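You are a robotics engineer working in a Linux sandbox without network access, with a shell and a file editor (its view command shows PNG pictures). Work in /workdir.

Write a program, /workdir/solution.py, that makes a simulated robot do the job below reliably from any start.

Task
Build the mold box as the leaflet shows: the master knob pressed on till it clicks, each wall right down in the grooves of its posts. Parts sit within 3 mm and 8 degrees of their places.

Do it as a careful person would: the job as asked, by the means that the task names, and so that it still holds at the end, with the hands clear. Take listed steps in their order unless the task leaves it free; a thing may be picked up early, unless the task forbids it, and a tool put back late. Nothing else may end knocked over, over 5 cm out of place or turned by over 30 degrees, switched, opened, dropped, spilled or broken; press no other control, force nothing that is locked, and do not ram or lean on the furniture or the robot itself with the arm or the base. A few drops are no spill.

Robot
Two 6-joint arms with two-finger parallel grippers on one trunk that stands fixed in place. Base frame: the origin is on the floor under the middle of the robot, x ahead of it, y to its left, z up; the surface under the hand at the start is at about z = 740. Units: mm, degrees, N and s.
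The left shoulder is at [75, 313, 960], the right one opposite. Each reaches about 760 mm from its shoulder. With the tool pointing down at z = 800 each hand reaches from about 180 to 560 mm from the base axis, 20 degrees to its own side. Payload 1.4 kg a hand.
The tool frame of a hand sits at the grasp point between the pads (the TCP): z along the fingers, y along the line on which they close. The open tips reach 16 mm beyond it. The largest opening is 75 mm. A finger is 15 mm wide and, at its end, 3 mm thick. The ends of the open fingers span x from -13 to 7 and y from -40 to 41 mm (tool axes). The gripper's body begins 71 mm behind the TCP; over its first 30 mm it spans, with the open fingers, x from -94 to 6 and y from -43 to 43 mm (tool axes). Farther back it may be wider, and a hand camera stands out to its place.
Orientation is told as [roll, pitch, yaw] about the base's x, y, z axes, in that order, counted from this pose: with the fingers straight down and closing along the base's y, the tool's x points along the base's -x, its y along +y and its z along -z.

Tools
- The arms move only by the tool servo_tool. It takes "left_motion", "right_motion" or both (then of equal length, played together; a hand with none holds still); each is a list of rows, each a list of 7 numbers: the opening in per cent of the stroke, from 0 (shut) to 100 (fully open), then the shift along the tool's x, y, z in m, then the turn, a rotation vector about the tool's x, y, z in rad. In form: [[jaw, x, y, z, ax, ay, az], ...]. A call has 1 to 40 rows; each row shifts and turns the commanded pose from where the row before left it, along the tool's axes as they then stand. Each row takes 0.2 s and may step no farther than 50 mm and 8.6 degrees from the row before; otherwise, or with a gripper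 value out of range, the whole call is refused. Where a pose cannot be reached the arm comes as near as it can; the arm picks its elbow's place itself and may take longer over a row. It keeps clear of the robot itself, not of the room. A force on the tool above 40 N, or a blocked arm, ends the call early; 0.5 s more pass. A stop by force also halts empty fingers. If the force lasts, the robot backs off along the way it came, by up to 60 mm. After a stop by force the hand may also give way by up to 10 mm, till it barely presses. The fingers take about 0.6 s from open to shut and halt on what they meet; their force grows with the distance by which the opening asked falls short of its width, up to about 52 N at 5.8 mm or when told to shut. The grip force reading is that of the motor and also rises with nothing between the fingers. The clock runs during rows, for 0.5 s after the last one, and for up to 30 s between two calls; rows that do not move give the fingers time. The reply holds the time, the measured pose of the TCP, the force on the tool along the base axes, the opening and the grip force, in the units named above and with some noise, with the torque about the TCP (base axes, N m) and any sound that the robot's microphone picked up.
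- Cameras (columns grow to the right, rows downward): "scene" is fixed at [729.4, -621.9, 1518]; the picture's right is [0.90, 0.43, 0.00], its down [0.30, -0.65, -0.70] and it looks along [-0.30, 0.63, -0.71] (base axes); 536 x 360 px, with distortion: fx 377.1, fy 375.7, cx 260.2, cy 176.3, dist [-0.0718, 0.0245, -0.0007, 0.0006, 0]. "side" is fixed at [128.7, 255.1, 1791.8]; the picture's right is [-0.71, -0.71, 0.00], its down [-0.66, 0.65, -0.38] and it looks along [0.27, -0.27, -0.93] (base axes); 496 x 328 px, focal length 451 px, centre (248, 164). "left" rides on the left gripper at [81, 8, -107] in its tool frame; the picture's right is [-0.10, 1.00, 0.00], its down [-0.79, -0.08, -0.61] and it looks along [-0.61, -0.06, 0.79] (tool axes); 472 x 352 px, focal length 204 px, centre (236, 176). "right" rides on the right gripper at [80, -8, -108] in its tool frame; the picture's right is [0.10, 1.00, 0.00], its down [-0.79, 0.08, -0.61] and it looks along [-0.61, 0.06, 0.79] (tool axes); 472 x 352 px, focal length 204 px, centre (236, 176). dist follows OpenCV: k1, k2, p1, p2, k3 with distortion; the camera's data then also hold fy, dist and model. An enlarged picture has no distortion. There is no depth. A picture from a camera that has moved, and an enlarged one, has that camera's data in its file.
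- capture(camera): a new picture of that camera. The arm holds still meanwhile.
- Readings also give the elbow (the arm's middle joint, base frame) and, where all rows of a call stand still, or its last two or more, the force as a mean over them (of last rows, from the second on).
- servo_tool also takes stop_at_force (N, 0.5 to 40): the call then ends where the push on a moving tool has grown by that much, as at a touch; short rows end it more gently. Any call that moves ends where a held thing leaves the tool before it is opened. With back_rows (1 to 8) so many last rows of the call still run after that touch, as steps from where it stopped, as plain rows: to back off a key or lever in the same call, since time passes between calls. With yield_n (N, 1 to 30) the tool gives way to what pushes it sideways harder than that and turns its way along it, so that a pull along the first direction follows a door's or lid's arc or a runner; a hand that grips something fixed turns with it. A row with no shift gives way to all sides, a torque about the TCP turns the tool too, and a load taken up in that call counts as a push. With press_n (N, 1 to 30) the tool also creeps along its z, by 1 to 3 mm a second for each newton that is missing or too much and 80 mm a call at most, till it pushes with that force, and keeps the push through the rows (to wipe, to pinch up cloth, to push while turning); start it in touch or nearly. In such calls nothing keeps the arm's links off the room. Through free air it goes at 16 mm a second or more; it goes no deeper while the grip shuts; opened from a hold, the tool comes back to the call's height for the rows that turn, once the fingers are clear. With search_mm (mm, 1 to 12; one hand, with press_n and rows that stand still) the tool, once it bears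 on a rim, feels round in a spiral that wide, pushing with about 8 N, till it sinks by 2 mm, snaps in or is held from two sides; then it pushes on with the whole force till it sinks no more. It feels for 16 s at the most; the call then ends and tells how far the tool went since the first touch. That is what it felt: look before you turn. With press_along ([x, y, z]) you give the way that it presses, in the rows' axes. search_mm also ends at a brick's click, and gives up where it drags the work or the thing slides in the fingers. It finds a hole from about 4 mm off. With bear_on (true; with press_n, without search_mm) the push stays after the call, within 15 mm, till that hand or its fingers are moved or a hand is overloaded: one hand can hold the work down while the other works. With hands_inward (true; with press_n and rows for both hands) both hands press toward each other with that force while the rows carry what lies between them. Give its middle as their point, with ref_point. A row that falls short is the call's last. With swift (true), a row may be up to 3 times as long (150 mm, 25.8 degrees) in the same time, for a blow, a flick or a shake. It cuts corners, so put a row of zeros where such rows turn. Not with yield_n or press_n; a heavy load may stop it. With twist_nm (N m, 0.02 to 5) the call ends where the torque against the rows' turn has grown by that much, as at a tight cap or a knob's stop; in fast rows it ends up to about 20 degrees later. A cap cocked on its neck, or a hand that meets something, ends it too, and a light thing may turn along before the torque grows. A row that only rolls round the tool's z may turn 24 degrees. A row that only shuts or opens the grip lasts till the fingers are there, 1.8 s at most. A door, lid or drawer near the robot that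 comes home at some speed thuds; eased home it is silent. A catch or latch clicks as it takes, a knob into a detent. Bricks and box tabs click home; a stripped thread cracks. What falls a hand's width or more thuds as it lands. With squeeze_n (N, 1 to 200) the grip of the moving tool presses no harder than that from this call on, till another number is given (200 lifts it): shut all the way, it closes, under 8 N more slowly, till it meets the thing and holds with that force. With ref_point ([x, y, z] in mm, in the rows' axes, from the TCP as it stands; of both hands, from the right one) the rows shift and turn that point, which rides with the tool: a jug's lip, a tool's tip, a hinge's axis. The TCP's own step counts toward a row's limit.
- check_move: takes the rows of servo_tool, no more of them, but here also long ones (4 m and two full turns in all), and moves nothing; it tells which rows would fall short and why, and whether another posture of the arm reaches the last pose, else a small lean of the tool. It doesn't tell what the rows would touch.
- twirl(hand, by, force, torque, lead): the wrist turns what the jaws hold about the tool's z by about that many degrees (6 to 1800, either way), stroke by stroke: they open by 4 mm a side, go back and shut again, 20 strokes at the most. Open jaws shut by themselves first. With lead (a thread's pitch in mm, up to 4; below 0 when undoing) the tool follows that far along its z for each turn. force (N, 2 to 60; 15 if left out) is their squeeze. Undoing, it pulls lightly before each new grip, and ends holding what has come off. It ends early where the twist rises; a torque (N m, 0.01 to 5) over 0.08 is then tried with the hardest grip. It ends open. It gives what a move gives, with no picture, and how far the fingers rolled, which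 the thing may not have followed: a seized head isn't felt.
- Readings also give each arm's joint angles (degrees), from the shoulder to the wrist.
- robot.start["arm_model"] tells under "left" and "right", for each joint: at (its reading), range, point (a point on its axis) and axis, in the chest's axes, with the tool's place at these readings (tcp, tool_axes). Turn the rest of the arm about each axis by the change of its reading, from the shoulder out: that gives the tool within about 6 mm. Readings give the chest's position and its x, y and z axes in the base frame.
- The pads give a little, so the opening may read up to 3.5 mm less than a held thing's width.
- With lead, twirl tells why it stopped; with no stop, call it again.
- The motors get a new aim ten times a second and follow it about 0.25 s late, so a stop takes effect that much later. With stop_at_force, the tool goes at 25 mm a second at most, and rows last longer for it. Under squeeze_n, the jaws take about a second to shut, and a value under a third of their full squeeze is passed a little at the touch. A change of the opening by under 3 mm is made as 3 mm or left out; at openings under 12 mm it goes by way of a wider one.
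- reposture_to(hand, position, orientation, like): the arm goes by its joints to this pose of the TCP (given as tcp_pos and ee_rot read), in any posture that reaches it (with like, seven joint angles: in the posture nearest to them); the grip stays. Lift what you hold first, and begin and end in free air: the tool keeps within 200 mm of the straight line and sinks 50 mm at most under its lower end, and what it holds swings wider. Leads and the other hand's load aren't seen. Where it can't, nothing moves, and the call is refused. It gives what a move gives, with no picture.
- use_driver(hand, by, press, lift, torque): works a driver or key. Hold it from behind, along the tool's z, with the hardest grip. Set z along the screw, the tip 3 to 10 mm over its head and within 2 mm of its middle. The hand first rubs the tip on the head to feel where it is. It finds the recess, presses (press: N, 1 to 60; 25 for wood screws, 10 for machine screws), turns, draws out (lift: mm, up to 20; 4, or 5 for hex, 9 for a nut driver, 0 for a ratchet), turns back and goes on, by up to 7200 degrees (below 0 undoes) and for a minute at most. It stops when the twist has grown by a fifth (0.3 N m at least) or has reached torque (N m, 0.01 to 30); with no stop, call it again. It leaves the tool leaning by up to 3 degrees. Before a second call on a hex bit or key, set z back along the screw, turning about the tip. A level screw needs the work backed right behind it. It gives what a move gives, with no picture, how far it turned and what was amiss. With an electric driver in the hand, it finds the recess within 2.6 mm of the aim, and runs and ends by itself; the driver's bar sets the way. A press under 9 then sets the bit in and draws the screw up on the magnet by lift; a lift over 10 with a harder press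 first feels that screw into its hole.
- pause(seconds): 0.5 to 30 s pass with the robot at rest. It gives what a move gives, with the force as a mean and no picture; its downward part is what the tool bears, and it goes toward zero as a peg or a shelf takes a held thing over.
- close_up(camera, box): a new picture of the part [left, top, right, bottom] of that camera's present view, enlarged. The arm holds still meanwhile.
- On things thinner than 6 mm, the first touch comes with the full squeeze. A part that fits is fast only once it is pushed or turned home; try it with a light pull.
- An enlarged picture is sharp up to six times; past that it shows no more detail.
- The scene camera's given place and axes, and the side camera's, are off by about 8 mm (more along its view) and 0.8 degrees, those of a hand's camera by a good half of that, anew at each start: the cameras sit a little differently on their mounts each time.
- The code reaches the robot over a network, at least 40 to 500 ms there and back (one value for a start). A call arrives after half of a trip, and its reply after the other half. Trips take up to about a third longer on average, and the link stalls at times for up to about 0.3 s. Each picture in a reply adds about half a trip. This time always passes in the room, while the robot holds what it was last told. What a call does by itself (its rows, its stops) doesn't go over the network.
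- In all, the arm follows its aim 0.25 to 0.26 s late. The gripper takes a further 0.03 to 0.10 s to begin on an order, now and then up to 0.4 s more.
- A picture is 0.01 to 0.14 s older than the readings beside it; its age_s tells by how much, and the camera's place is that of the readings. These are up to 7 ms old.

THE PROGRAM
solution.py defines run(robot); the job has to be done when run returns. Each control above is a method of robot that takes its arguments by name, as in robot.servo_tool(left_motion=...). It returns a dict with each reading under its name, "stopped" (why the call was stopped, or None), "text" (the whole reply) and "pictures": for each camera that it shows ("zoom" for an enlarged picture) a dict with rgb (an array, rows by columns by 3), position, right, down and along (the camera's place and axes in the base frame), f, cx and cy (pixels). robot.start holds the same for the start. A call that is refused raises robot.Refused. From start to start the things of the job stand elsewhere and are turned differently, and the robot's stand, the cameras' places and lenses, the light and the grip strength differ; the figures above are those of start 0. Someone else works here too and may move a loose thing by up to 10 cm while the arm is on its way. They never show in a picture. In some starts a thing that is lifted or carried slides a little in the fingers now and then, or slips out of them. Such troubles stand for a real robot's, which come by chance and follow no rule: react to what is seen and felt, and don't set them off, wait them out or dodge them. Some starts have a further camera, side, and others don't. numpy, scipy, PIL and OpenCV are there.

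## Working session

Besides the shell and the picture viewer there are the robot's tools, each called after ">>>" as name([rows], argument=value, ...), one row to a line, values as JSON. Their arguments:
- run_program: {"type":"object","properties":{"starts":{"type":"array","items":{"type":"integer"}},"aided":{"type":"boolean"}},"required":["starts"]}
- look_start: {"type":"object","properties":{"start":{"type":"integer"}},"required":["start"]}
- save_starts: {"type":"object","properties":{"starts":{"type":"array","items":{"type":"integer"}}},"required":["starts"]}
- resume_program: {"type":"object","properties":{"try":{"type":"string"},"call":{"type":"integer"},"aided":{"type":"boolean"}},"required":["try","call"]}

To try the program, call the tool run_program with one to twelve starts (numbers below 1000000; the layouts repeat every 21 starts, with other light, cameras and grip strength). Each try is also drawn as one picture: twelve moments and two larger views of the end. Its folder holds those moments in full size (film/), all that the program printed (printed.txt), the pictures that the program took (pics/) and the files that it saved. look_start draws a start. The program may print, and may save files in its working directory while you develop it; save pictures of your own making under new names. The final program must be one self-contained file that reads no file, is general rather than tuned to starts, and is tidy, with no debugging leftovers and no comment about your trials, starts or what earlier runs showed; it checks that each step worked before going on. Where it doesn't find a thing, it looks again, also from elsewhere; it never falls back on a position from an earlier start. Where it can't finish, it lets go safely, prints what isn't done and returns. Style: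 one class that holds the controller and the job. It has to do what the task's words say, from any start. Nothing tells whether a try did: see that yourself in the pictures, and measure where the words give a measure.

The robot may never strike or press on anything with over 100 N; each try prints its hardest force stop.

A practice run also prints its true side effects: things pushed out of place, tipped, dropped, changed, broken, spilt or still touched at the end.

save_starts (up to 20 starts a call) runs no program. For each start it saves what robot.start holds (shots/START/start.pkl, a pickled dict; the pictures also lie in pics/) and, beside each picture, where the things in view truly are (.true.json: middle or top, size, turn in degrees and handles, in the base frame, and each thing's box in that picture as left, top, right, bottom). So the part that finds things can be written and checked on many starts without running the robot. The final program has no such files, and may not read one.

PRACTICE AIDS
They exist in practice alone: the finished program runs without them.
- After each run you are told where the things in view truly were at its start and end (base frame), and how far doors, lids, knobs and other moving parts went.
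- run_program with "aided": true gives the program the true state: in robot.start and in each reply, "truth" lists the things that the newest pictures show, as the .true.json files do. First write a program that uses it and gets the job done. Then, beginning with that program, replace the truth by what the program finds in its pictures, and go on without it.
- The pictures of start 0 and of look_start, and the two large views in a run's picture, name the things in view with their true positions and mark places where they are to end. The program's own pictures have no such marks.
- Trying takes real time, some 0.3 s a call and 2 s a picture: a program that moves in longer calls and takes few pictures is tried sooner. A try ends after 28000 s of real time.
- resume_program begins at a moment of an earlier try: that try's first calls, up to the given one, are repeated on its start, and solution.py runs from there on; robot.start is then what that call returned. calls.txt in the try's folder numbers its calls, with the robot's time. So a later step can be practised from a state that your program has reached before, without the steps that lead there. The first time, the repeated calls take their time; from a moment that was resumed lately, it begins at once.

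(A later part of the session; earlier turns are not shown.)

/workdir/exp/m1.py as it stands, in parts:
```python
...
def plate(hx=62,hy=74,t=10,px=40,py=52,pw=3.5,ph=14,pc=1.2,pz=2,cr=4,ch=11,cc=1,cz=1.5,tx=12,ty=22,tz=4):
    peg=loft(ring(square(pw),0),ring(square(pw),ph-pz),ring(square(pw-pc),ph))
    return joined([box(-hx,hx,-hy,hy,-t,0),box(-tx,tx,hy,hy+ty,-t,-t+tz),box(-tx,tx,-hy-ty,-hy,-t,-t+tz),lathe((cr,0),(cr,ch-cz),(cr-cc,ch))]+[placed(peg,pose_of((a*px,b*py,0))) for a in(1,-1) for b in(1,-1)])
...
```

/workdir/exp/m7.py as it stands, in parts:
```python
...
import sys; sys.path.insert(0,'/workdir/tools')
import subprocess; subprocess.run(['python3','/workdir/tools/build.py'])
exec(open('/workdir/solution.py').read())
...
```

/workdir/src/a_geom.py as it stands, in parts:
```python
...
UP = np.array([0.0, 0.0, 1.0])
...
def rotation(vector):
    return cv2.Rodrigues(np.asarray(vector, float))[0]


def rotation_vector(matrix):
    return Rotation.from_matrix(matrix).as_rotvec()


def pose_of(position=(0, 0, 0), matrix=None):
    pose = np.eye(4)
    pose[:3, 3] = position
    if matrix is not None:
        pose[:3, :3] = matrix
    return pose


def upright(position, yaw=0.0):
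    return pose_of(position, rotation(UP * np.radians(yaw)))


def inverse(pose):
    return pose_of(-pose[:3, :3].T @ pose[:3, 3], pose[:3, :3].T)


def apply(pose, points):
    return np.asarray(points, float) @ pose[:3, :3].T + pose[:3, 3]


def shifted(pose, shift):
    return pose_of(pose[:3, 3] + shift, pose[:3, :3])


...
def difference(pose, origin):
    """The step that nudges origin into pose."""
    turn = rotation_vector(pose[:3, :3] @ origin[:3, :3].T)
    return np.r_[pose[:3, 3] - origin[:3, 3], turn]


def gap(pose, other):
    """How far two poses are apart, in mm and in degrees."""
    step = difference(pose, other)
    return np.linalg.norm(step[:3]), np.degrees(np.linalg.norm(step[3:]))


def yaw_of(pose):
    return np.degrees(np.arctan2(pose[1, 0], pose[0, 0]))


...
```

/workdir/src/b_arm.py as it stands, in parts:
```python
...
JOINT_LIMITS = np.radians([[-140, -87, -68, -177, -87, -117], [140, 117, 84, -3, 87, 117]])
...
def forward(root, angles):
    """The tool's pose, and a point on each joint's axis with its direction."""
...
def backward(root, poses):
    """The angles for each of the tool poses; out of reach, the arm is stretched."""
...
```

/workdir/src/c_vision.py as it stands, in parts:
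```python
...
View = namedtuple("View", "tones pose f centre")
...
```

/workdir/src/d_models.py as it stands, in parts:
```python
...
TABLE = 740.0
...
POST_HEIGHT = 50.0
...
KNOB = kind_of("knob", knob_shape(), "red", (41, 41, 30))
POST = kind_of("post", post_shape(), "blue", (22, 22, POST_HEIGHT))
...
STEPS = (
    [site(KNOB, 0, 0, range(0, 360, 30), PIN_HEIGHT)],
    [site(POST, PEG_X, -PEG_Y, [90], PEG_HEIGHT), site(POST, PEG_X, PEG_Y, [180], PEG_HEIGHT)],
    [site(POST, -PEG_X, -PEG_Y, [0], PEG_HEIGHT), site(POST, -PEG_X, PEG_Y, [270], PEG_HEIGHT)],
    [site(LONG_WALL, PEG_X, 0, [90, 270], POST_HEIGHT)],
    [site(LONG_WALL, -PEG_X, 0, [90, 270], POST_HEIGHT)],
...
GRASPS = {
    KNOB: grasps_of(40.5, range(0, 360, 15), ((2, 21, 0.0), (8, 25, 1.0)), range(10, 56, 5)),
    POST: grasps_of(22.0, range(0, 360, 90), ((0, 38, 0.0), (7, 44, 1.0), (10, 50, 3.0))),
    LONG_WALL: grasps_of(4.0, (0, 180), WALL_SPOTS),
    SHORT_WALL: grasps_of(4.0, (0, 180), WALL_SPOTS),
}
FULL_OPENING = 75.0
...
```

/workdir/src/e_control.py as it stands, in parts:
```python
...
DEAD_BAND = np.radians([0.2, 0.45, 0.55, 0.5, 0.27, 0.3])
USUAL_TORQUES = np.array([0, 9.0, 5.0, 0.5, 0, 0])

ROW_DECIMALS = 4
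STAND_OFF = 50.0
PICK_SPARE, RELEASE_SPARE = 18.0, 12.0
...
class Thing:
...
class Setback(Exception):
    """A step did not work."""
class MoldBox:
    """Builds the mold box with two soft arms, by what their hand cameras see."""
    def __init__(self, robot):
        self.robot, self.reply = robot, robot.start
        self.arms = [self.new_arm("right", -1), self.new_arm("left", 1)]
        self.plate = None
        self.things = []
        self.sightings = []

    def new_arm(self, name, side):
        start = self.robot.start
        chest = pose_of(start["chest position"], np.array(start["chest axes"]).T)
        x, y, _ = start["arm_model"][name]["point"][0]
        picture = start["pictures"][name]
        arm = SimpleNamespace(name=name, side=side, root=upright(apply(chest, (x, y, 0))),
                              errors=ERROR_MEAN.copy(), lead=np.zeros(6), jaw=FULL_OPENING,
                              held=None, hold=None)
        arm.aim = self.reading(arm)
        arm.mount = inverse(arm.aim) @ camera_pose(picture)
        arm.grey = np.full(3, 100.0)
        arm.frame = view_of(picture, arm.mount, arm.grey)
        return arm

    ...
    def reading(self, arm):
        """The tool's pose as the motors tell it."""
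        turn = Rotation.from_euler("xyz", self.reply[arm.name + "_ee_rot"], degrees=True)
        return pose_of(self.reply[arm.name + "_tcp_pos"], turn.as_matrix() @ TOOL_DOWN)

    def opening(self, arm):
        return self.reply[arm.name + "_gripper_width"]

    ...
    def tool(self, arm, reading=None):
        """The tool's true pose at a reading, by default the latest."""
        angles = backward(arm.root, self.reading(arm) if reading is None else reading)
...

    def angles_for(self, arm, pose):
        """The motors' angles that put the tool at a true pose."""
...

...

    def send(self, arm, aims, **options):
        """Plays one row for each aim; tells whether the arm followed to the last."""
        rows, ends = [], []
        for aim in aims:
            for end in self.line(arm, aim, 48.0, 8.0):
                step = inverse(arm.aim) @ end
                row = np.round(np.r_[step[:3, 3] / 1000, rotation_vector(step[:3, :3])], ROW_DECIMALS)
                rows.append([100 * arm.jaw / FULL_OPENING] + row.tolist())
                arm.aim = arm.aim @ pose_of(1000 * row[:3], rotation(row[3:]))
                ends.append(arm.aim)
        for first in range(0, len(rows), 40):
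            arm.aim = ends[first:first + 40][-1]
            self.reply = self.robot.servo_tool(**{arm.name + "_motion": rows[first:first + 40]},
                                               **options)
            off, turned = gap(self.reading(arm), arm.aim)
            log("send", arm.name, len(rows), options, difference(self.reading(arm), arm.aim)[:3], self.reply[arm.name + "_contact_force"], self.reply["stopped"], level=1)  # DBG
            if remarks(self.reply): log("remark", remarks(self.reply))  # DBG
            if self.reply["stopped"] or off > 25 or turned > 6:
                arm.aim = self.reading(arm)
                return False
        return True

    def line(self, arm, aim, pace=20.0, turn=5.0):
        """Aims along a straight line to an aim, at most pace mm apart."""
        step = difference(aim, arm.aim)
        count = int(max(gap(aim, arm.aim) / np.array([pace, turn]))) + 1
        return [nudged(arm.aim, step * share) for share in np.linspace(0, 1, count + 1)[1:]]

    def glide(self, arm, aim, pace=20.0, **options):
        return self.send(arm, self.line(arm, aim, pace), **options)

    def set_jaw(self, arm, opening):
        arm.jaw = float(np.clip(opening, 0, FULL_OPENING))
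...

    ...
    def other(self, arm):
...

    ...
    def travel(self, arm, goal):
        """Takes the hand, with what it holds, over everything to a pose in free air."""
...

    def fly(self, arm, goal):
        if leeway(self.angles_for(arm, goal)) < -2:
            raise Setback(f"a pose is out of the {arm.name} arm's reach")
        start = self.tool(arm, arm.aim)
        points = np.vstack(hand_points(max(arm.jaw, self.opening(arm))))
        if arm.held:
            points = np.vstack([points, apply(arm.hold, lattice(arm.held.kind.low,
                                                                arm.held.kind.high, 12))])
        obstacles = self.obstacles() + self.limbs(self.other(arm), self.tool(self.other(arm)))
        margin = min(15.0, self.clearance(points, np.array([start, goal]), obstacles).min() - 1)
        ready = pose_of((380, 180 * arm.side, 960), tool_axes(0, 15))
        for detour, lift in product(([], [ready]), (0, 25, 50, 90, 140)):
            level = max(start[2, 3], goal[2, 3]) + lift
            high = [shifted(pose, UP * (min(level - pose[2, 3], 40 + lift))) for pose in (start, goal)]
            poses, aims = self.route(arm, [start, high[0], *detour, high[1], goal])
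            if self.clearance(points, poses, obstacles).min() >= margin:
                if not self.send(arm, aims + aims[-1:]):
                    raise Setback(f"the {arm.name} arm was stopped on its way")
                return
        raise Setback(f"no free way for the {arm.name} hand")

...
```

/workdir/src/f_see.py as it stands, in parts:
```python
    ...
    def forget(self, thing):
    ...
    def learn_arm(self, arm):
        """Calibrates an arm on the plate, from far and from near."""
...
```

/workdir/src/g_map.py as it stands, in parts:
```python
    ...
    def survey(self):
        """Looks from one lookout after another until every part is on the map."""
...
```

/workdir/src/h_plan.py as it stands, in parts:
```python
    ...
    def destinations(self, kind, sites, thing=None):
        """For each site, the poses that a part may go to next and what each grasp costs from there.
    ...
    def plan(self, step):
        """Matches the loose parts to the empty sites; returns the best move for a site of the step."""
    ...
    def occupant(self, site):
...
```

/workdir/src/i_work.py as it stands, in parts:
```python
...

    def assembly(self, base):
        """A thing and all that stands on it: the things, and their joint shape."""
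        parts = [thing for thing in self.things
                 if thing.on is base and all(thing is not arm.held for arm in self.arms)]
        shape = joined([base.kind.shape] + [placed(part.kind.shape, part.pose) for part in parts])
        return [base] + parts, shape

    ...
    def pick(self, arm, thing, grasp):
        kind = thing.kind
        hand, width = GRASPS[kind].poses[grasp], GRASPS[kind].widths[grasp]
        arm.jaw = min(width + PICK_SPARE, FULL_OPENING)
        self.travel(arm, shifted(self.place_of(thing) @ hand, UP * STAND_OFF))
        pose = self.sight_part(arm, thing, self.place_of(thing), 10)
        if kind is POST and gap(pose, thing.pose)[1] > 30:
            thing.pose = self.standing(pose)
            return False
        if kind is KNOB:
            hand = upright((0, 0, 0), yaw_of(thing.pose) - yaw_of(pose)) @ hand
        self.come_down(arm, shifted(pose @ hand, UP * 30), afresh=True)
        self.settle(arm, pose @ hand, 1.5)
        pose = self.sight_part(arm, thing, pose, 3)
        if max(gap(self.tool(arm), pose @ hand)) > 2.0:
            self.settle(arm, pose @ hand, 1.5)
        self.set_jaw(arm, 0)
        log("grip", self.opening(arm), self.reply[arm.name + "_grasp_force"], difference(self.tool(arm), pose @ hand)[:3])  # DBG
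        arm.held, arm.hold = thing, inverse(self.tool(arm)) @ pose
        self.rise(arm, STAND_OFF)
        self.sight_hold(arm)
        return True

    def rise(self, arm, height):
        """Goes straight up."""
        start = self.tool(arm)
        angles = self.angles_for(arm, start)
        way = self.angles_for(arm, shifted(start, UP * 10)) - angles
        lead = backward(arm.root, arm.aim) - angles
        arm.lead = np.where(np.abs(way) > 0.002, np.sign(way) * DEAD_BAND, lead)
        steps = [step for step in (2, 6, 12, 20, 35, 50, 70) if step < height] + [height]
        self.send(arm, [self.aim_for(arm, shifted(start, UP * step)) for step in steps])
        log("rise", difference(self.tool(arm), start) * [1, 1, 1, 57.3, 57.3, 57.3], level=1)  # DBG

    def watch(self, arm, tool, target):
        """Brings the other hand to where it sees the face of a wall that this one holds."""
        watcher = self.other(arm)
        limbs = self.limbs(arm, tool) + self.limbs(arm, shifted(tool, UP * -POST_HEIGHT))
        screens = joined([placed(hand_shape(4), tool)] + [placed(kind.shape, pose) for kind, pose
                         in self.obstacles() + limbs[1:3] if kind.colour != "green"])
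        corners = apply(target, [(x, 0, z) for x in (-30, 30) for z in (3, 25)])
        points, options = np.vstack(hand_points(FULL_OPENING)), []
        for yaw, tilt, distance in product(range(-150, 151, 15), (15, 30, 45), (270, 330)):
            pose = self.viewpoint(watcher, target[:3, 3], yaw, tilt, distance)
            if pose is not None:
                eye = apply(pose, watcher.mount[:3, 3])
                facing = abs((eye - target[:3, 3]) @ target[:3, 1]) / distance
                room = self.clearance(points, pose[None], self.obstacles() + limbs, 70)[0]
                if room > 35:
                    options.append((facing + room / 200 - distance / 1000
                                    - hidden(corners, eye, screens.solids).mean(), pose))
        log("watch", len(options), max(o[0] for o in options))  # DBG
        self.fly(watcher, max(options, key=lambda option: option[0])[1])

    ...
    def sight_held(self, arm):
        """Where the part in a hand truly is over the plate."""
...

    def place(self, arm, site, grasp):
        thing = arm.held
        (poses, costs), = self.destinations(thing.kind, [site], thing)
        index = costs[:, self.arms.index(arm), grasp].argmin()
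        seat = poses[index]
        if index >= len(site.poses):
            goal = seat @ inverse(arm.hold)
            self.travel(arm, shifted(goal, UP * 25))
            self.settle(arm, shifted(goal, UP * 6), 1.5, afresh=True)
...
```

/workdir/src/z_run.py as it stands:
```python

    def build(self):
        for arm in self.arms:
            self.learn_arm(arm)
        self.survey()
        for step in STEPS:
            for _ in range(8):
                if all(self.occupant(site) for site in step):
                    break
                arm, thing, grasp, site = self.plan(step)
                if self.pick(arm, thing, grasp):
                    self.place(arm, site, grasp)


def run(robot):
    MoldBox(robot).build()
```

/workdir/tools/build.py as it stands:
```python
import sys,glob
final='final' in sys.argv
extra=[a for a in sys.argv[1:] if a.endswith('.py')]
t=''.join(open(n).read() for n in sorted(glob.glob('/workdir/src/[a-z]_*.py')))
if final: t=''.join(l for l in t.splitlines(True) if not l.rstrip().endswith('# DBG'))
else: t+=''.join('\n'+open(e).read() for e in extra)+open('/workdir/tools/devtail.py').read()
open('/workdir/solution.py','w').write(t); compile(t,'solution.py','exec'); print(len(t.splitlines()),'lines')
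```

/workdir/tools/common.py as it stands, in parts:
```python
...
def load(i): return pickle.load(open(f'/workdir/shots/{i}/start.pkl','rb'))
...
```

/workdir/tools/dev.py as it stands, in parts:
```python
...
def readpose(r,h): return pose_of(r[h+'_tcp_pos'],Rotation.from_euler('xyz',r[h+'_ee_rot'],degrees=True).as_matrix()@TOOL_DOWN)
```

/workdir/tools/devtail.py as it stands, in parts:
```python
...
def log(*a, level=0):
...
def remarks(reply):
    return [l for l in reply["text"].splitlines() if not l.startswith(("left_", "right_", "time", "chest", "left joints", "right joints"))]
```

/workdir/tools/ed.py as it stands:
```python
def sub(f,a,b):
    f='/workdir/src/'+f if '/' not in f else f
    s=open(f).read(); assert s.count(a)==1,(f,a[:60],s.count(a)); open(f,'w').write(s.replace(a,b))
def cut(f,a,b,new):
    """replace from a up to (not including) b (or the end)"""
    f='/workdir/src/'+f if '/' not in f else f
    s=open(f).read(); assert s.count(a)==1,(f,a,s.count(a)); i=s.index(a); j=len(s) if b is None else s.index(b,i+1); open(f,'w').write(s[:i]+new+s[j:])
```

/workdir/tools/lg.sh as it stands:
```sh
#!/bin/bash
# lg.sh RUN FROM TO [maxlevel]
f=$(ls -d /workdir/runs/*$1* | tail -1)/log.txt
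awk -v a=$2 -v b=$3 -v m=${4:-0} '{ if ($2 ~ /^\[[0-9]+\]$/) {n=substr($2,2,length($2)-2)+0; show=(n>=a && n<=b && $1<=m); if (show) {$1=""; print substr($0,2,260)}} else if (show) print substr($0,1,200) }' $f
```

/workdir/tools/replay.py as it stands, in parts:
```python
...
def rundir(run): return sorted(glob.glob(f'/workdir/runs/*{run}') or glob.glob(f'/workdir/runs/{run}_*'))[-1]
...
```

```bash
cd /workdir && tools/lg.sh 019 0 40 1; python3 - <<'E'
import pickle
s,c=pickle.load(open('/workdir/runs/019_start0/calls.pkl','rb'))
for i,(n,kw,r) in enumerate(c,1):
    if r['stopped']: print(i,r['stopped'],[l for l in r['text'].splitlines() if not l.startswith(('left_','right_','chest'))])
E
```

```text
[1] send right 16 {} [ 1.03 -1.07 3.18] [0.5, 0.0, 1.8] None
[2] go [ 1.72 -0.8 2.02] [ 451.7 -240.8 762. ] [-0.1, -0.4, 1.2] [0.21, -0.09, 1.53] [-0.03, 0.06, 0.02] None
[3] go [ 1.48 -0.81 16.97] [ 451.5 -240.8 757. ] [-5.1, -1.2, 13.1] [-5.67, -0.91, 14.19] [-0.01, 0.13, 0.0] None
[4] go [ 1.54 -1. 35.47] [ 451.5 -241. 755.5] [-13.4, -2.7, 28.9] [-13.72, -2.29, 29.07] [-0.04, 0.11, -0.01] None
[5] go [ 0.16 -1.81 57.71] [ 450.2 -241.8 757.7] [1.5, 0.4, 1.9] None [-0.06, 0.07, 0.01] stopped in row 4 (right hand): the force on the tool passed its limit at 44 N (the readings are from after the stop); the commanded pose is now the measured one
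[6] go [ 0.51 -2.31 76.21] [ 450.5 -242.3 756.2] [-6.3, -1.6, 19.5] [-7.04, -1.12, 20.14] [-0.05, 0.2, -0.01] None
[7] go [-8.58 -3.14 76.35] [ 451.4 -243.1 756.3] [-11.1, -1.9, 20.9] [-11.16, -1.25, 21.55] [-0.06, 0.13, -0.04] None
[8] go [ 9.7 -1.77 76.26] [ 449.7 -241.8 756.3] [-3.6, -1.0, 19.4] [-4.06, -0.79, 18.42] [0.01, 0.23, -0.01] None
[9] go [ 0.18 -14.14 76.39] [ 450.2 -239.1 756.4] [-9.6, -4.2, 20.7] [-10.28, -4.46, 20.39] [0.1, 0.07, 0.11] None
[10] go [ 0.75 9.51 76.39] [ 450.8 -245.5 756.4] [-6.2, 2.4, 18.2] [-5.4, 1.59, 18.75] [-0.04, 0.26, -0.05] None
[11] go [ 0.31 -1.31 76.31] [ 450.3 -241.3 756.3] [-7.7, -2.8, 19.9] [-7.75, -2.06, 20.39] [0.02, 0.1, 0.05] None
[12] go [ 0.46 -1.61 57.81] [ 450.5 -241.6 757.8] [0.1, -0.4, 5.5] [-0.85, -0.62, 5.1] [0.0, 0.12, 0.02] None
[13] go [-2.06 -1.9 47.87] [ 447.9 -241.9 767.9] [0.0, -0.8, -2.4] [-0.02, -0.46, -1.81] [0.02, -0.05, 0.01] None
[14] go [-2.62 -1.71 47.77] [ 447.4 -241.7 787.8] [0.4, 0.1, -1.1] [0.79, 0.0, -2.05] [0.0, 0.0, 0.02] None
[15] go [-1.78 -1.7 47.62] [ 448.2 -241.7 807.6] [0.0, 0.2, -1.7] [-0.23, -0.45, -2.22] [0.02, -0.04, 0.03] None
[16] go [-1.51 -1.5 47.05] [ 448.5 -241.5 877. ] [-0.3, -0.7, -1.3] [-0.18, -0.29, -1.92] [0.08, 0.0, 0.04] None
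[17] send left 20 {} [1.48 0.49 4.38] [-3.3, -0.8, 2.5] None
[17] remark ['stops so far: 1, the hardest at 44 N']
[18] go [ 1.29 -0.04 3.14] [601.3 330. 763.1] [0.7, -0.3, 1.7] [1.05, 0.28, 1.03] [-0.01, 0.05, 0.01] None
[19] go [ 1.22 0.18 18.11] [601.3 330.2 758.1] [-4.6, -0.6, 7.1] [-5.63, 0.07, 7.54] [0.11, 0.11, 0.0] None
[20] go [ 1.29 -0.24 36.46] [601.3 329.8 756.5] [-13.1, 0.6, 15.7] [-13.98, -0.12, 16.09] [0.06, 0.01, -0.02] None
[21] go [ 1.4 0.05 54.99] [601.4 330.1 755. ] [-17.3, 0.2, 23.3] [-17.23, 0.58, 24.24] [0.07, 0.13, -0.03] None
[22] go [-0.69 -3.15 78.82] [599.3 326.9 758.8] [2.6, 0.7, 1.4] None [-0.07, 0.1, 0.02] stopped in row 5 (left hand): the force on the tool passed its limit at 40 N (the readings are from after the stop); the commanded pose is now the measured one
[23] go [ 0.11 0.37 78.83] [610.1 330.4 758.8] [-4.3, -0.2, 2.5] [-7.98, -0.62, 3.14] [-0.04, 0.01, 0.0] None
[24] go [10.65 0.42 79.21] [600.6 330.4 759.2] [3.3, 1.0, 0.1] [6.59, 0.84, -0.85] [-0.04, -0.06, -0.01] None
[25] go [ 0.29 -9.85 78.75] [600.3 335.2 758.7] [-4.9, -2.5, 2.6] [-6.28, -2.8, 2.6] [-0.06, 0.06, 0.0] None
[26] go [ 1.24 13.34 79.19] [601.2 328.4 759.2] [-0.8, 2.8, 4.1] [-1.26, 2.99, 3.43] [0.0, -0.08, -0.04] None
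[27] go [ 0.91 1.15 78.72] [600.9 331.2 758.7] [-4.2, 0.1, 2.0] [-4.2, -0.92, 2.11] [0.03, 0.08, 0.06] None
[28] go [ 0.1 0.65 67.69] [600.1 330.7 767.7] [0.1, 0.1, -0.6] [-0.57, -0.31, -1.35] [0.01, -0.02, 0.05] None
[29] go [ 0.49 1.96 67.76] [600.5 332. 787.8] [0.6, 0.0, -0.8] [-0.23, -0.58, -1.75] [0.03, -0.03, 0.03] None
[30] go [ 0.72 3.18 67.31] [600.8 333.2 807.3] [-1.4, 0.0, -1.2] [-2.29, -0.73, -1.57] [0.01, -0.05, 0.03] None
[31] go [ 0.79 4.16 68.04] [600.8 334.2 828. ] [-1.2, -0.2, -0.7] [-1.31, -0.7, -1.26] [-0.01, -0.04, 0.07] None
[32] go [ 2.78 8.26 67.96] [602.8 338.3 898. ] [0.7, -0.5, -1.4] [0.79, -0.31, -1.46] [0.02, 0.0, 0.03] None
[32] cpu 0.18
5 stopped in row 4 (right hand): the force on the tool passed its limit at 44 N (the readings are from after the stop); the commanded pose is now the measured one ['time: 13.6', "right joints allow a turn about the tool's z of: [120.0, -120.0]", 'stops so far: 1, the hardest at 44 N', 'stopped in row 4 (right hand): the force on the tool passed its limit at 44 N (the readings are from after the stop); the commanded pose is now the measured one']
22 stopped in row 5 (left hand): the force on the tool passed its limit at 40 N (the readings are from after the stop); the commanded pose is now the measured one ['time: 60.6', "left joints allow a turn about the tool's z of: [100.0, -140.0]", 'stops so far: 2, the hardest at 44 N', 'stopped in row 5 (left hand): the force on the tool passed its limit at 40 N (the readings are from after the stop); the commanded pose is now the measured one']
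```

```bash
cd /workdir && cat > exp/m16.py <<'E'
import sys; sys.path.insert(0,'/workdir/tools')
from replay import *
start,calls=pickle.load(open(rundir('019')+'/calls.pkl','rb'))
for h in ('right','left'):
    x,y,_=start['arm_model'][h]['point'][0]
    chest=pose_of(start["chest position"], np.array(start["chest axes"]).T)
    root=upright(apply(chest,(x,y,0))); aim=readpose(start,h); L=[]
    for i,(n,kw,r) in enumerate(calls,1):
        if h+'_motion' in kw:
            for row in kw[h+'_motion']: aim=aim@pose_of(np.array(row[1:4])*1000,rotation(row[4:]))
            if r['stopped']: aim=readpose(r,h); continue
            if h+'_mean force' not in r: continue
            q=backward(root,readpose(r,h)); qa=backward(root,aim)
            T,pts,ax=forward(root,q)
            tip=apply(T,(0,0,16))
            F=np.array(r[h+'_mean force'])
            J=np.cross(ax,(tip-pts)/1000)
            tau=-J@F
            print(i,F,'lag',np.degrees(qa-q),'tau',tau,'K',(tau/(qa-q)).round(0))
E
python3 exp/m16.py | cut -c1-230
```

```text
2 [ 0.21 -0.09  1.53] lag [ 0.11  0.23  0.15 -0.08  0.09 -0.01] tau [ 0.05  0.63  0.45  0.16  0.02 -0.01] K [  25.  158.  171. -112.   13.   32.]
3 [-5.67 -0.91 14.19] lag [ 0.11  2.84  0.4  -2.94  0.09 -0.01] tau [ 0.02  4.18  0.86 -0.45  0.    0.  ] K [ 11.  84. 124.   9.   1. -21.]
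4 [-13.72  -2.29  29.07] lag [ 0.14  6.2   0.48 -6.37  0.08 -0.03] tau [ 0.09  8.07  0.78 -1.46  0.02  0.  ] K [36. 75. 94. 13. 17. -3.]
6 [-7.04 -1.12 20.14] lag [ 0.06  3.14  0.4  -3.44  0.02  0.04] tau [ 0.03  6.12  1.62 -0.45  0.02 -0.  ] K [ 31. 112. 232.   7.  73.  -2.]
7 [-11.16  -1.25  21.55] lag [-0.    3.71 -0.25 -4.96  0.02  0.17] tau [-0.15  5.77  0.12 -1.56 -0.07  0.02] K [1956.   89.  -26.   18. -164.    8.]
8 [-4.06 -0.79 18.42] lag [ 0.23  2.64  0.83 -1.57 -0.14 -0.18] tau [ 0.07  6.11  2.58  0.34  0.04 -0.01] K [ 18. 133. 178. -13. -14.   3.]
9 [-10.28  -4.46  20.39] lag [ 0.86  3.42 -0.05 -3.44  1.82 -1.05] tau [ 1.14  5.39  0.02 -1.4   0.67 -0.16] K [ 76.  90. -26.  23.  21.   9.]
10 [-5.4   1.59 18.75] lag [-0.57  2.93  0.76 -3.48 -2.2   1.34] tau [-0.93  6.01  2.15 -0.04 -0.58  0.14] K [ 94. 118. 161.   1.  15.   6.]
11 [-7.75 -2.06 20.39] lag [ 0.26  3.2   0.3  -3.32 -0.87 -0.15] tau [ 0.35  6.03  1.31 -0.63  0.12 -0.02] K [ 77. 108. 255.  11.  -8.   9.]
12 [-0.85 -0.62  5.1 ] lag [ 0.21  0.05 -0.13  0.26 -0.59 -0.19] tau [ 0.2   1.74  0.8   0.11  0.08 -0.02] K [  54. 1976. -363.   24.   -8.    6.]
13 [-0.02 -0.46 -1.81] lag [ 0.2  -1.23 -0.96  2.08 -0.54 -0.09] tau [ 0.18 -0.7  -0.47 -0.14  0.08 -0.02] K [51. 33. 28. -4. -9. 12.]
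14 [ 0.79  0.   -2.05] lag [ 0.18 -1.04 -1.21  2.03 -0.53 -0.07] tau [ 0.05 -0.63 -0.19  0.06  0.02 -0.01] K [15. 35.  9.  2. -3.  5.]
15 [-0.23 -0.45 -2.22] lag [ 0.22 -0.97 -1.32  2.18 -0.55 -0.11] tau [ 0.16 -0.89 -0.71 -0.22  0.08 -0.02] K [43. 53. 31. -6. -8.  9.]
16 [-0.18 -0.29 -1.92] lag [ 0.27 -0.38 -2.06  2.33 -0.57 -0.15] tau [ 0.1  -0.75 -0.65 -0.18  0.05 -0.01] K [ 22. 112.  18.  -4.  -5.   4.]
18 [1.05 0.28 1.03] lag [ 0.01  0.38 -0.11  0.17  0.01 -0.04] tau [-0.13  0.77  0.72  0.36 -0.02  0.03] K [-549.  116. -375.  121. -142.  -41.]
19 [-5.63  0.07  7.54] lag [-0.04  2.29  0.1  -2.    0.13  0.02] tau [-0.19  2.79  0.31 -0.55  0.17 -0.08] K [ 245.   70.  189.   16.   72. -216.]
20 [-13.98  -0.12  16.09] lag [-0.28  4.72  0.05 -4.4   0.98 -0.27] tau [-0.3   5.51 -0.08 -1.64  0.45 -0.22] K [ 63.  67. -91.  21.  26.  47.]
21 [-17.23   0.58  24.24] lag [-0.6   7.07  0.38 -7.51  1.83 -0.78] tau [-0.78  9.12  1.29 -1.61  0.62 -0.27] K [ 74.  74. 193.  12.  19.  19.]
23 [-7.98 -0.62  3.14] lag [-0.04  0.46 -1.    1.33 -1.01  0.07] tau [ 0.13 -0.02 -1.88 -1.59  0.22 -0.15] K [-182.   -3.  108.  -68.  -12. -122.]
24 [ 6.59  0.84 -0.85] lag [ 0.1  -0.39 -0.35  3.83 -1.04  0.37] tau [-0.29  0.97  2.19  1.46 -0.18  0.13] K [-158. -143. -355.   22.   10.   21.]
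25 [-6.28 -2.8   2.6 ] lag [ 0.71  0.56 -1.15  1.47  0.01 -0.06] tau [ 1.34 -0.04 -1.6  -1.32  0.6  -0.22] K [ 109.   -5.   80.  -51. 2476.  226.]
26 [-1.26  2.99  3.43] lag [-0.89  0.09 -0.33  0.9  -2.48  1.03] tau [-1.67  1.62  0.74  0.12 -0.44  0.1 ] K [ 108. 1036. -126.    7.   10.    6.]
27 [-4.2  -0.92  2.11] lag [ 0.21  0.47 -1.08  1.66 -2.03  0.36] tau [ 0.39  0.2  -0.91 -0.81  0.23 -0.1 ] K [109.  24.  48. -28.  -6. -17.]
28 [-0.57 -0.31 -1.35] lag [ 0.38 -0.75 -1.33  2.67 -1.93  0.24] tau [ 0.15 -0.84 -0.64 -0.27  0.01 -0.02] K [23. 64. 28. -6. -0. -4.]
29 [-0.23 -0.58 -1.75] lag [ 0.38 -0.6  -1.54  2.67 -1.78  0.34] tau [ 0.31 -0.98 -0.67 -0.24  0.05 -0.02] K [47. 94. 25. -5. -1. -4.]
30 [-2.29 -0.73 -1.57] lag [ 0.43 -0.37 -2.02  2.97 -1.86  0.19] tau [ 0.33 -1.22 -1.31 -0.71  0.07 -0.06] K [ 44. 187.  37. -14.  -2. -17.]
31 [-1.31 -0.7  -1.26] lag [ 0.5   0.01 -2.48  3.07 -1.89  0.13] tau [ 0.34 -0.87 -0.87 -0.45  0.08 -0.04] K [   39. -6509.    20.    -8.    -2.   -20.]
32 [ 0.79 -0.31 -1.46] lag [ 0.68  0.95 -3.99  3.78 -1.89  0.03] tau [ 0.2  -0.72 -0.31  0.04  0.01  0.  ] K [ 17. -44.   4.   1.  -0.   4.]
```

```bash
cd /workdir && python3 - <<'E'
import sys; sys.path.insert(0,'tools')
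from ed import *
cut('e_control.py','    def send(self, arm, aims, **options):','    def line(self','''    def send(self, arm, aims):
        """Plays one row for each aim, or more where the step is long."""
        rows, ends = [], []
        for aim in aims:
            for end in self.line(arm, aim, 48.0, 8.0):
                step = inverse(arm.aim) @ end
                row = np.round(np.r_[step[:3, 3] / 1000, rotation_vector(step[:3, :3])], ROW_DECIMALS)
                rows.append([100 * arm.jaw / FULL_OPENING] + row.tolist())
                arm.aim = arm.aim @ pose_of(1000 * row[:3], rotation(row[3:]))
                ends.append(arm.aim)
        for first in range(0, len(rows), 40):
            arm.aim = ends[first:first + 40][-1]
            self.reply = self.robot.servo_tool(**{arm.name + "_motion": rows[first:first + 40]})
            self.snapped |= any(sound in self.reply["text"] for sound in ("snap", "click"))
            log("send", arm.name, len(rows), difference(self.reading(arm), arm.aim)[:3], self.reply[arm.name + "_contact_force"], self.reply["stopped"], level=1)  # DBG
            if remarks(self.reply): log("remark", remarks(self.reply))  # DBG
            if self.reply["stopped"]:
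                arm.aim = self.reading(arm)
                raise Setback(f"the {arm.name} arm was {self.reply['stopped']}")

''')
sub('e_control.py','''    def glide(self, arm, aim, pace=20.0, **options):
        return self.send(arm, self.line(arm, aim, pace), **options)

''','')
sub('e_control.py','''                if not self.send(arm, aims + aims[-1:]):
                    raise Setback(f"the {arm.name} arm was stopped on its way")
                return
''','''                return self.send(arm, aims + aims[-1:])
''')
sub('e_control.py','''        self.sightings = []

''','''        self.sightings = []
        self.snapped = False

''')
sub('e_control.py','USUAL_TORQUES =','STIFFNESS = np.array([80.0, 80.0, 80.0, 10.0, 10.0, 10.0])\nUSUAL_TORQUES =')
sub('e_control.py','held=None, hold=None)','held=None, hold=None, grasp=None)')
s=open('src/i_work.py').read()
def part(a,b): return s[s.index(a):s.index(b)]
open('src/i_hand.py','w').write('''
    # -- Fine moves ---------------------------------------------------------

    def aim_for(self, arm, pose, force=(0, 0, 0), point=(0, 0, 0)):
        """The aim that holds the tool at a true pose while it bears on a point with a force."""
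        _, points, axes = forward(arm.root, backward(arm.root, pose))
        torques = np.cross(axes, point - points) @ force / 1000
        angles = self.angles_for(arm, pose) + arm.lead + torques / STIFFNESS
        return forward(arm.root, np.clip(angles, *JOINT_LIMITS))[0]

    def come_down(self, arm, pose, afresh=False):
        """Comes to a true pose with every joint turning the way it will go on downwards.

        Friction then holds each joint back alike every time, and the lead that makes up for
        it is learnt.
        """
        angles = self.angles_for(arm, pose)
        way = angles - self.angles_for(arm, shifted(pose, UP * 10))
        sense = np.where(way > -0.001, 1, -1)
        sense[[0, 4, 5]] = 1
        way = sense * np.maximum(np.abs(way), 4 * DEAD_BAND)
        if afresh:
            arm.lead = sense * DEAD_BAND
        above, *rest = [forward(arm.root, np.clip(angles + arm.lead - share * way, *JOINT_LIMITS))[0]
                        for share in (1, 0.7, 0.4, 0.15, 0, 0)]
        self.send(arm, self.line(arm, above) + [above] + rest)
        miss = angles - backward(arm.root, self.reading(arm))
        log("come", difference(self.tool(arm), pose) * [1, 1, 1, 57.3, 57.3, 57.3], np.degrees(arm.lead), level=1)  # DBG
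        if gap(self.tool(arm), pose)[0] > 15:
            raise Setback(f"the {arm.name} hand met something")
        arm.lead = arm.lead + (0.7 if afresh else 0.4) * miss

    def settle(self, arm, pose, within, afresh=False):
        for attempt in range(3):
            self.come_down(arm, pose, afresh and attempt == 0)
            miss = difference(self.tool(arm), pose)
            if np.linalg.norm(miss[:3] * [1, 1, 0.4]) < within:
                break

'''+part('    def rise(','    def watch(').rstrip()+'\n')
open('src/j_pick.py','w').write('''
    # -- Taking a part ------------------------------------------------------

'''+part('    def assembly(','    def rise(').rstrip().replace('''        arm.held, arm.hold = thing, inverse(self.tool(arm)) @ pose
''','''        arm.held, arm.hold, arm.grasp = thing, inverse(self.tool(arm)) @ pose, grasp
''')+'\n')
open('src/k_place.py','w').write('''
    # -- Setting a part down ------------------------------------------------

'''+part('    def watch(','    def place(')+'''    def line_up(self, arm, seat, hover):
        """Brings the held part to a pose over its seat; returns the seat as the arm feels it."""
        for attempt in range(4):
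            pose = self.sight_held(arm)
            felt = self.tool(arm) @ arm.hold @ inverse(pose) @ seat
            miss = difference(inverse(seat) @ pose, hover)
            log("miss", miss * [1, 1, 1, 57.3, 57.3, 57.3])  # DBG
            if attempt == 3 or attempt and np.hypot(*miss[:2]) < 0.8 and abs(miss[2]) < 3:
                return felt
            self.settle(arm, felt @ hover @ inverse(arm.hold), 0.7, attempt == 0)

    def bear(self, arm, seat, poses, forces=((0, 0, 0),), point=(0, 0, 0)):
        """Takes the held part through poses, or has a point of it push with forces.

        All of these count from the seat, as does the pose in which the part ends.
        """
        self.send(arm, [self.aim_for(arm, seat @ pose @ inverse(arm.hold), seat[:3, :3] @ force,
                                     apply(seat @ pose, point))
                        for pose in poses for force in np.array(forces, float)])
        log("bear", poses[-1][:3, 3], forces[-1], difference(inverse(seat) @ self.tool(arm) @ arm.hold, np.eye(4)) * [1, 1, 1, 57.3, 57.3, 57.3], self.reply[arm.name + "_contact_force"])  # DBG
        return inverse(seat) @ self.tool(arm) @ arm.hold

    def lower(self, arm, seat, pose, top, bottom):
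        """Lets the held part down, in the attitude of pose, from one height to another."""
        heights = np.linspace(top, bottom, int((top - bottom) / 2.5) + 2)[1:]
        return self.bear(arm, seat, [shifted(pose, UP * z) for z in heights])

    def feel_for_groove(self, arm, seat, pose, corner, push):
        """Rubs a wall's lower corner across a post's top, ever wider, till it sinks."""
        for sway in (0.0, 1.2, 1.6, 2.0, 2.5, 3.0, 3.6):
            swings = np.sin(np.linspace(0, 2 * np.pi, 33)) * sway if sway else np.zeros(4)
            now = self.bear(arm, seat, [pose], [(push, swing, -2.5) for swing in swings], corner)
            log("  corner", sway, apply(now, corner))  # DBG
            if apply(now, corner)[2] < POST_HEIGHT - 2.5:
                return True
        return False

    def enter_grooves(self, arm, seat):
        """Puts a wall's nearer lower corner into its groove, and then the other."""
        half = arm.held.kind.high[0]
        side = np.sign((inverse(arm.hold) @ arm.mount)[0, 3])
        near = np.array([side * half, 0, 0])
        slant = pose_of((-2 * side, 0, POST_HEIGHT + 3), rotation([0, side * 3 / half, 0]))
        seat = self.line_up(arm, seat, shifted(slant, UP * 4))
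        now = self.lower(arm, seat, slant, 4, -5)
        log("  corners", apply(now, near), apply(now, -near))  # DBG
        if apply(now, near)[2] > POST_HEIGHT - 2.5 and not self.feel_for_groove(arm, seat, slant, near, 0):
            return None
        if not self.feel_for_groove(arm, seat, shifted(slant, (2 * side, 0, -6)), -near, 1.5 * side):
            return None
        return seat

    def enter_peg(self, arm, seat, entry):
        seat = self.line_up(arm, seat, pose_of(UP * (entry + 4)))
        return seat if self.lower(arm, seat, np.eye(4), entry + 4, entry - 7)[2, 3] < entry - 3.5 else None

    def press_home(self, arm, seat):
        """Pushes a part that has entered right down; the knob, till it clicks."""
        level = np.eye(4)
        height = (inverse(seat) @ self.tool(arm) @ arm.hold)[2, 3]
        for top, bottom in ((height, height / 2), (height / 2, 0)):
            now = self.lower(arm, seat, level, top, bottom)
        self.snapped, force = False, 0.0
        for target in range(10, 37, 4) if arm.held.kind is KNOB else (6,):
            now = self.bear(arm, seat, [level], np.linspace(force, target, 7)[1:, None] * -UP)
            force = target
            if self.snapped:
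                break
        self.bear(arm, seat, [level], np.linspace(force, 0, 7)[1:, None] * -UP)

    def let_go(self, arm):
        self.send(arm, [self.aim_for(arm, self.tool(arm))] * 2)
        self.set_jaw(arm, GRASPS[arm.held.kind].widths[arm.grasp] + RELEASE_SPARE)
        arm.held = None
        self.rise(arm, STAND_OFF)

    def place(self, arm, site):
        thing = arm.held
        (poses, costs), = self.destinations(thing.kind, [site], thing)
        index = costs[:, self.arms.index(arm), arm.grasp].argmin()
        seat = poses[index]
        if index >= len(site.poses):
            goal = seat @ inverse(arm.hold)
            self.travel(arm, shifted(goal, UP * 25))
            self.settle(arm, shifted(goal, UP * 6), 1.5, afresh=True)
            self.send(arm, [self.aim_for(arm, shifted(goal, UP * z)) for z in (3, 0, -2, -4)])
            thing.pose, thing.on = seat, None
        else:
            if thing.kind is KNOB:
                seat = seat @ upright((0, 0, 0), yaw_of(GRASPS[KNOB].poses[arm.grasp] @ arm.hold))
            self.travel(arm, shifted(seat @ inverse(arm.hold), UP * (site.entry + 25)))
            if thing.kind not in (KNOB, POST):
                self.watch(arm, shifted(seat @ inverse(arm.hold), UP * site.entry), shifted(seat, UP * site.entry))
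            for attempt in range(4):
                felt = self.enter_peg(arm, seat, site.entry) if thing.kind in (KNOB, POST) else self.enter_grooves(arm, seat)
                if felt is not None:
                    break
                log("blocked", difference(inverse(seat) @ self.sight_held(arm), np.eye(4)) * [1, 1, 1, 57.3, 57.3, 57.3])  # DBG
                self.send(arm, [self.aim_for(arm, self.tool(arm))] * 2)
                self.rise(arm, 20)
            else:
                raise Setback(f"the {thing.kind.name} does not go in")
            self.press_home(arm, felt)
            log("seated", difference(inverse(seat) @ self.sight_held(arm), np.eye(4)) * [1, 1, 1, 57.3, 57.3, 57.3])  # DBG
            thing.pose, thing.on = inverse(self.plate.pose) @ seat, self.plate
        self.let_go(arm)
''')
import os; os.remove('src/i_work.py')
open('src/z_run.py','w').write('''
    def build(self):
        if self.plate is None:
            for arm in self.arms:
                self.learn_arm(arm)
            self.survey()
        for step in STEPS:
            for _ in range(8):
                if all(self.occupant(site) for site in step):
                    break
                checkpoint(self)  # DBG
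                arm, thing, grasp, site = self.plan(step)
                if self.pick(arm, thing, grasp):
                    self.place(arm, site)


def run(robot):
    MoldBox(robot).build()
''')
open('tools/devtail.py','a').write('''
MARKS = {}; RESUME = globals().get("RESUME")
_KINDS = {k.name: k for k in globals().values() if isinstance(k, Kind)}
def _pack(x, things):
    if isinstance(x, Kind): return ("@kind", x.name)
    if isinstance(x, Thing):
        if not any(x is t for t in things): things.append(x)
        return ("@thing", [x is t for t in things].index(True))
    if isinstance(x, View): return ("@view", x.tones.shape, x.pose, x.f, x.centre)
    if isinstance(x, SimpleNamespace): return ("@ns", _pack(vars(x), things))
    if isinstance(x, dict): return ("@dict", [(_pack(k, things), _pack(v, things)) for k, v in x.items()])
    if isinstance(x, (list, tuple, set)): return ("@" + type(x).__name__, [_pack(v, things) for v in x])
    return x
def _unpack(x, things):
    if not isinstance(x, tuple): return x
    if x[0] == "@kind": return _KINDS[x[1]]
    if x[0] == "@thing": return things[x[1]]
    if x[0] == "@view": return View(np.zeros(x[1], np.float32), *x[2:])
    if x[0] == "@ns": return SimpleNamespace(**_unpack(x[1], things))
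    if x[0] == "@dict": return {_unpack(k, things): _unpack(v, things) for k, v in x[1]}
    return {"@list": list, "@tuple": tuple, "@set": set}[x[0]](_unpack(v, things) for v in x[1])
def checkpoint(job):
    things = []; state = _pack({k: v for k, v in vars(job).items() if k not in ("robot", "reply")}, things)
    bodies = []
    while len(bodies) < len(things): bodies.append(_pack(vars(things[len(bodies)]), things))
    at = len(_CALLS) + (RESUME[0] if RESUME else 0)
    MARKS[at] = _pickle.dumps((state, bodies, {k: v for k, v in job.reply.items() if k != "pictures"})); log("checkpoint", at)
    if not REPLAY: _pickle.dump(MARKS, open("marks.pkl", "wb"))
def restore(job, robot, blob):
    state, bodies, reply = _pickle.loads(blob)
    things = [Thing.__new__(Thing) for _ in bodies]
    for t, b in zip(things, bodies): vars(t).update(_unpack(b, things))
    vars(job).update(_unpack(state, things)); job.robot, job.reply = robot, reply
if RESUME:
    import base64 as _b64, zlib as _zlib
    MoldBox.__init__ = lambda self, robot: restore(self, robot, _zlib.decompress(_b64.b64decode(RESUME[1])))
''')
sub('/workdir/tools/devtail.py','''"left joints", "right joints"))]''','''"left joints", "right joints", "stops so far"))]''')
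sub('/workdir/tools/build.py',"else: t+=","""else:
    for a in sys.argv[1:]:
        if a.startswith('resume='):
            import pickle,base64,zlib
            run,call=a[7:].split(':'); d=sorted(glob.glob(f'/workdir/runs/{run}*'))[-1]
            t+=f"\\nRESUME = ({call}, {base64.b64encode(zlib.compress(pickle.load(open(d+'/marks.pkl','rb'))[int(call)]))!r})\\n"
    t+=""")
E
python3 tools/build.py
```

```text
1582 lines
```

>>> run_program(starts=[0])

```text
start 0: the program ran to its end; ended at 104 s after 58 calls; force stops 0; side effects: none; picture: runs/020_start0/film.png
truly, at the start (base frame, mm): corner post middle [370.0, -3.0, 765.0], turned 109.0 degrees; corner post middle [462.0, -73.0, 765.0], turned -79.0 degrees; corner post middle [415.0, -132.0, 765.0], turned 91.0 degrees; corner post middle [613.0, -291.0, 765.0], turned 82.0 degrees; long mold wall middle [367.0, 267.0, 769.0], turned -72.0 degrees; short mold wall middle [409.0, 281.0, 769.0], turned -72.0 degrees; long mold wall middle [451.0, 294.0, 769.0], turned -72.0 degrees; short mold wall middle [493.0, 307.0, 769.0], turned -72.0 degrees; master knob middle [618.0, -132.0, 755.0], turned 66.0 degrees; wall holder middle [430.0, 287.0, 748.0], turned -72.0 degrees
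truly, at the end (base frame, mm): corner post middle [370.0, -3.0, 765.0], turned 109.0 degrees; corner post middle [462.0, -73.0, 765.0], turned -79.0 degrees; corner post middle [415.0, -132.0, 765.0], turned 91.0 degrees; corner post middle [613.0, -291.0, 765.0], turned 82.0 degrees; long mold wall middle [367.0, 267.0, 769.0], turned -72.0 degrees; short mold wall middle [409.0, 281.0, 769.0], turned -72.0 degrees; long mold wall middle [451.0, 294.0, 769.0], turned -72.0 degrees; short mold wall middle [493.0, 307.0, 769.0], turned -72.0 degrees; master knob middle [613.0, -187.0, 755.0], turned 66.0 degrees; leaflet middle [778.0, 65.0, 873.0], turned -94.0 degrees; wall holder middle [430.0, 287.0, 748.0], turned -72.0 degrees; masking tape middle [874.0, -480.0, 752.0], turned -101.0 degrees
EXC , 10)
  File "solution.py", line 1290, in sight_part
    raise Setback(f"the {kind.name} is not where it was")
<run_path>.Setback: the knob is not where it was
```

```bash
cd /workdir && cat > src/z_run.py <<'E'

    # -- The job ------------------------------------------------------------

    def recover(self):
        """Brings both hands into free air, and the map up to date."""
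        for arm in self.arms:
            if arm.held and self.opening(arm) < GRASPS[arm.held.kind].widths[arm.grasp] - 2.5:
                self.forget(arm.held)
                arm.held = None
            if self.tool(arm)[2, 3] < TABLE + 130:
                self.rise(arm, STAND_OFF)
        self.survey()

    def advance(self, step):
        for arm in self.arms:
            if arm.held:
                return self.place(arm, arm.site)
        arm, thing, grasp, arm.site = self.plan(step)
        self.pick(arm, thing, grasp)

    def build(self):
        if self.plate is None:
            for arm in self.arms:
                self.learn_arm(arm)
            self.survey()
        setbacks = 0
        for step in STEPS:
            while not all(self.occupant(site) for site in step):
                checkpoint(self)  # DBG
                try:
                    self.advance(step)
                except Setback as setback:
                    log("SETBACK", setback)  # DBG
                    setbacks += 1
                    if setbacks > 4:
                        raise
                    self.recover()


def run(robot):
    MoldBox(robot).build()
E
python3 tools/build.py
```

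```text
1605 lines
```

>>> run_program(starts=[0])

```text
start 0: the program ran to its end; ended at 490 s after 295 calls; force stops 0; side effects: mb master is still touched; picture: runs/021_start0/film.png
truly, at the start (base frame, mm): corner post middle [370.0, -3.0, 765.0], turned 109.0 degrees; corner post middle [462.0, -73.0, 765.0], turned -79.0 degrees; corner post middle [415.0, -132.0, 765.0], turned 91.0 degrees; corner post middle [613.0, -291.0, 765.0], turned 82.0 degrees; long mold wall middle [367.0, 267.0, 769.0], turned -72.0 degrees; short mold wall middle [409.0, 281.0, 769.0], turned -72.0 degrees; long mold wall middle [451.0, 294.0, 769.0], turned -72.0 degrees; short mold wall middle [493.0, 307.0, 769.0], turned -72.0 degrees; master knob middle [618.0, -132.0, 755.0], turned 66.0 degrees; wall holder middle [430.0, 287.0, 748.0], turned -72.0 degrees
truly, at the end (base frame, mm): corner post middle [370.0, -3.0, 765.0], turned 109.0 degrees; corner post middle [462.0, -73.0, 765.0], turned -79.0 degrees; corner post middle [415.0, -132.0, 765.0], turned 91.0 degrees; corner post middle [613.0, -291.0, 765.0], turned 82.0 degrees; long mold wall middle [367.0, 267.0, 769.0], turned -72.0 degrees; short mold wall middle [409.0, 281.0, 769.0], turned -72.0 degrees; long mold wall middle [451.0, 294.0, 769.0], turned -72.0 degrees; short mold wall middle [493.0, 307.0, 769.0], turned -72.0 degrees; master knob middle [519.0, 50.0, 767.0], turned 76.0 degrees; wall holder middle [430.0, 287.0, 748.0], turned -72.0 degrees; leaflet middle [778.0, 65.0, 873.0], turned -94.0 degrees
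EXC ^^^^^^^^
  File "solution.py", line 1237, in come_down
    raise Setback(f"the {arm.name} hand met something")
<run_path>.Setback: the right hand met something
```

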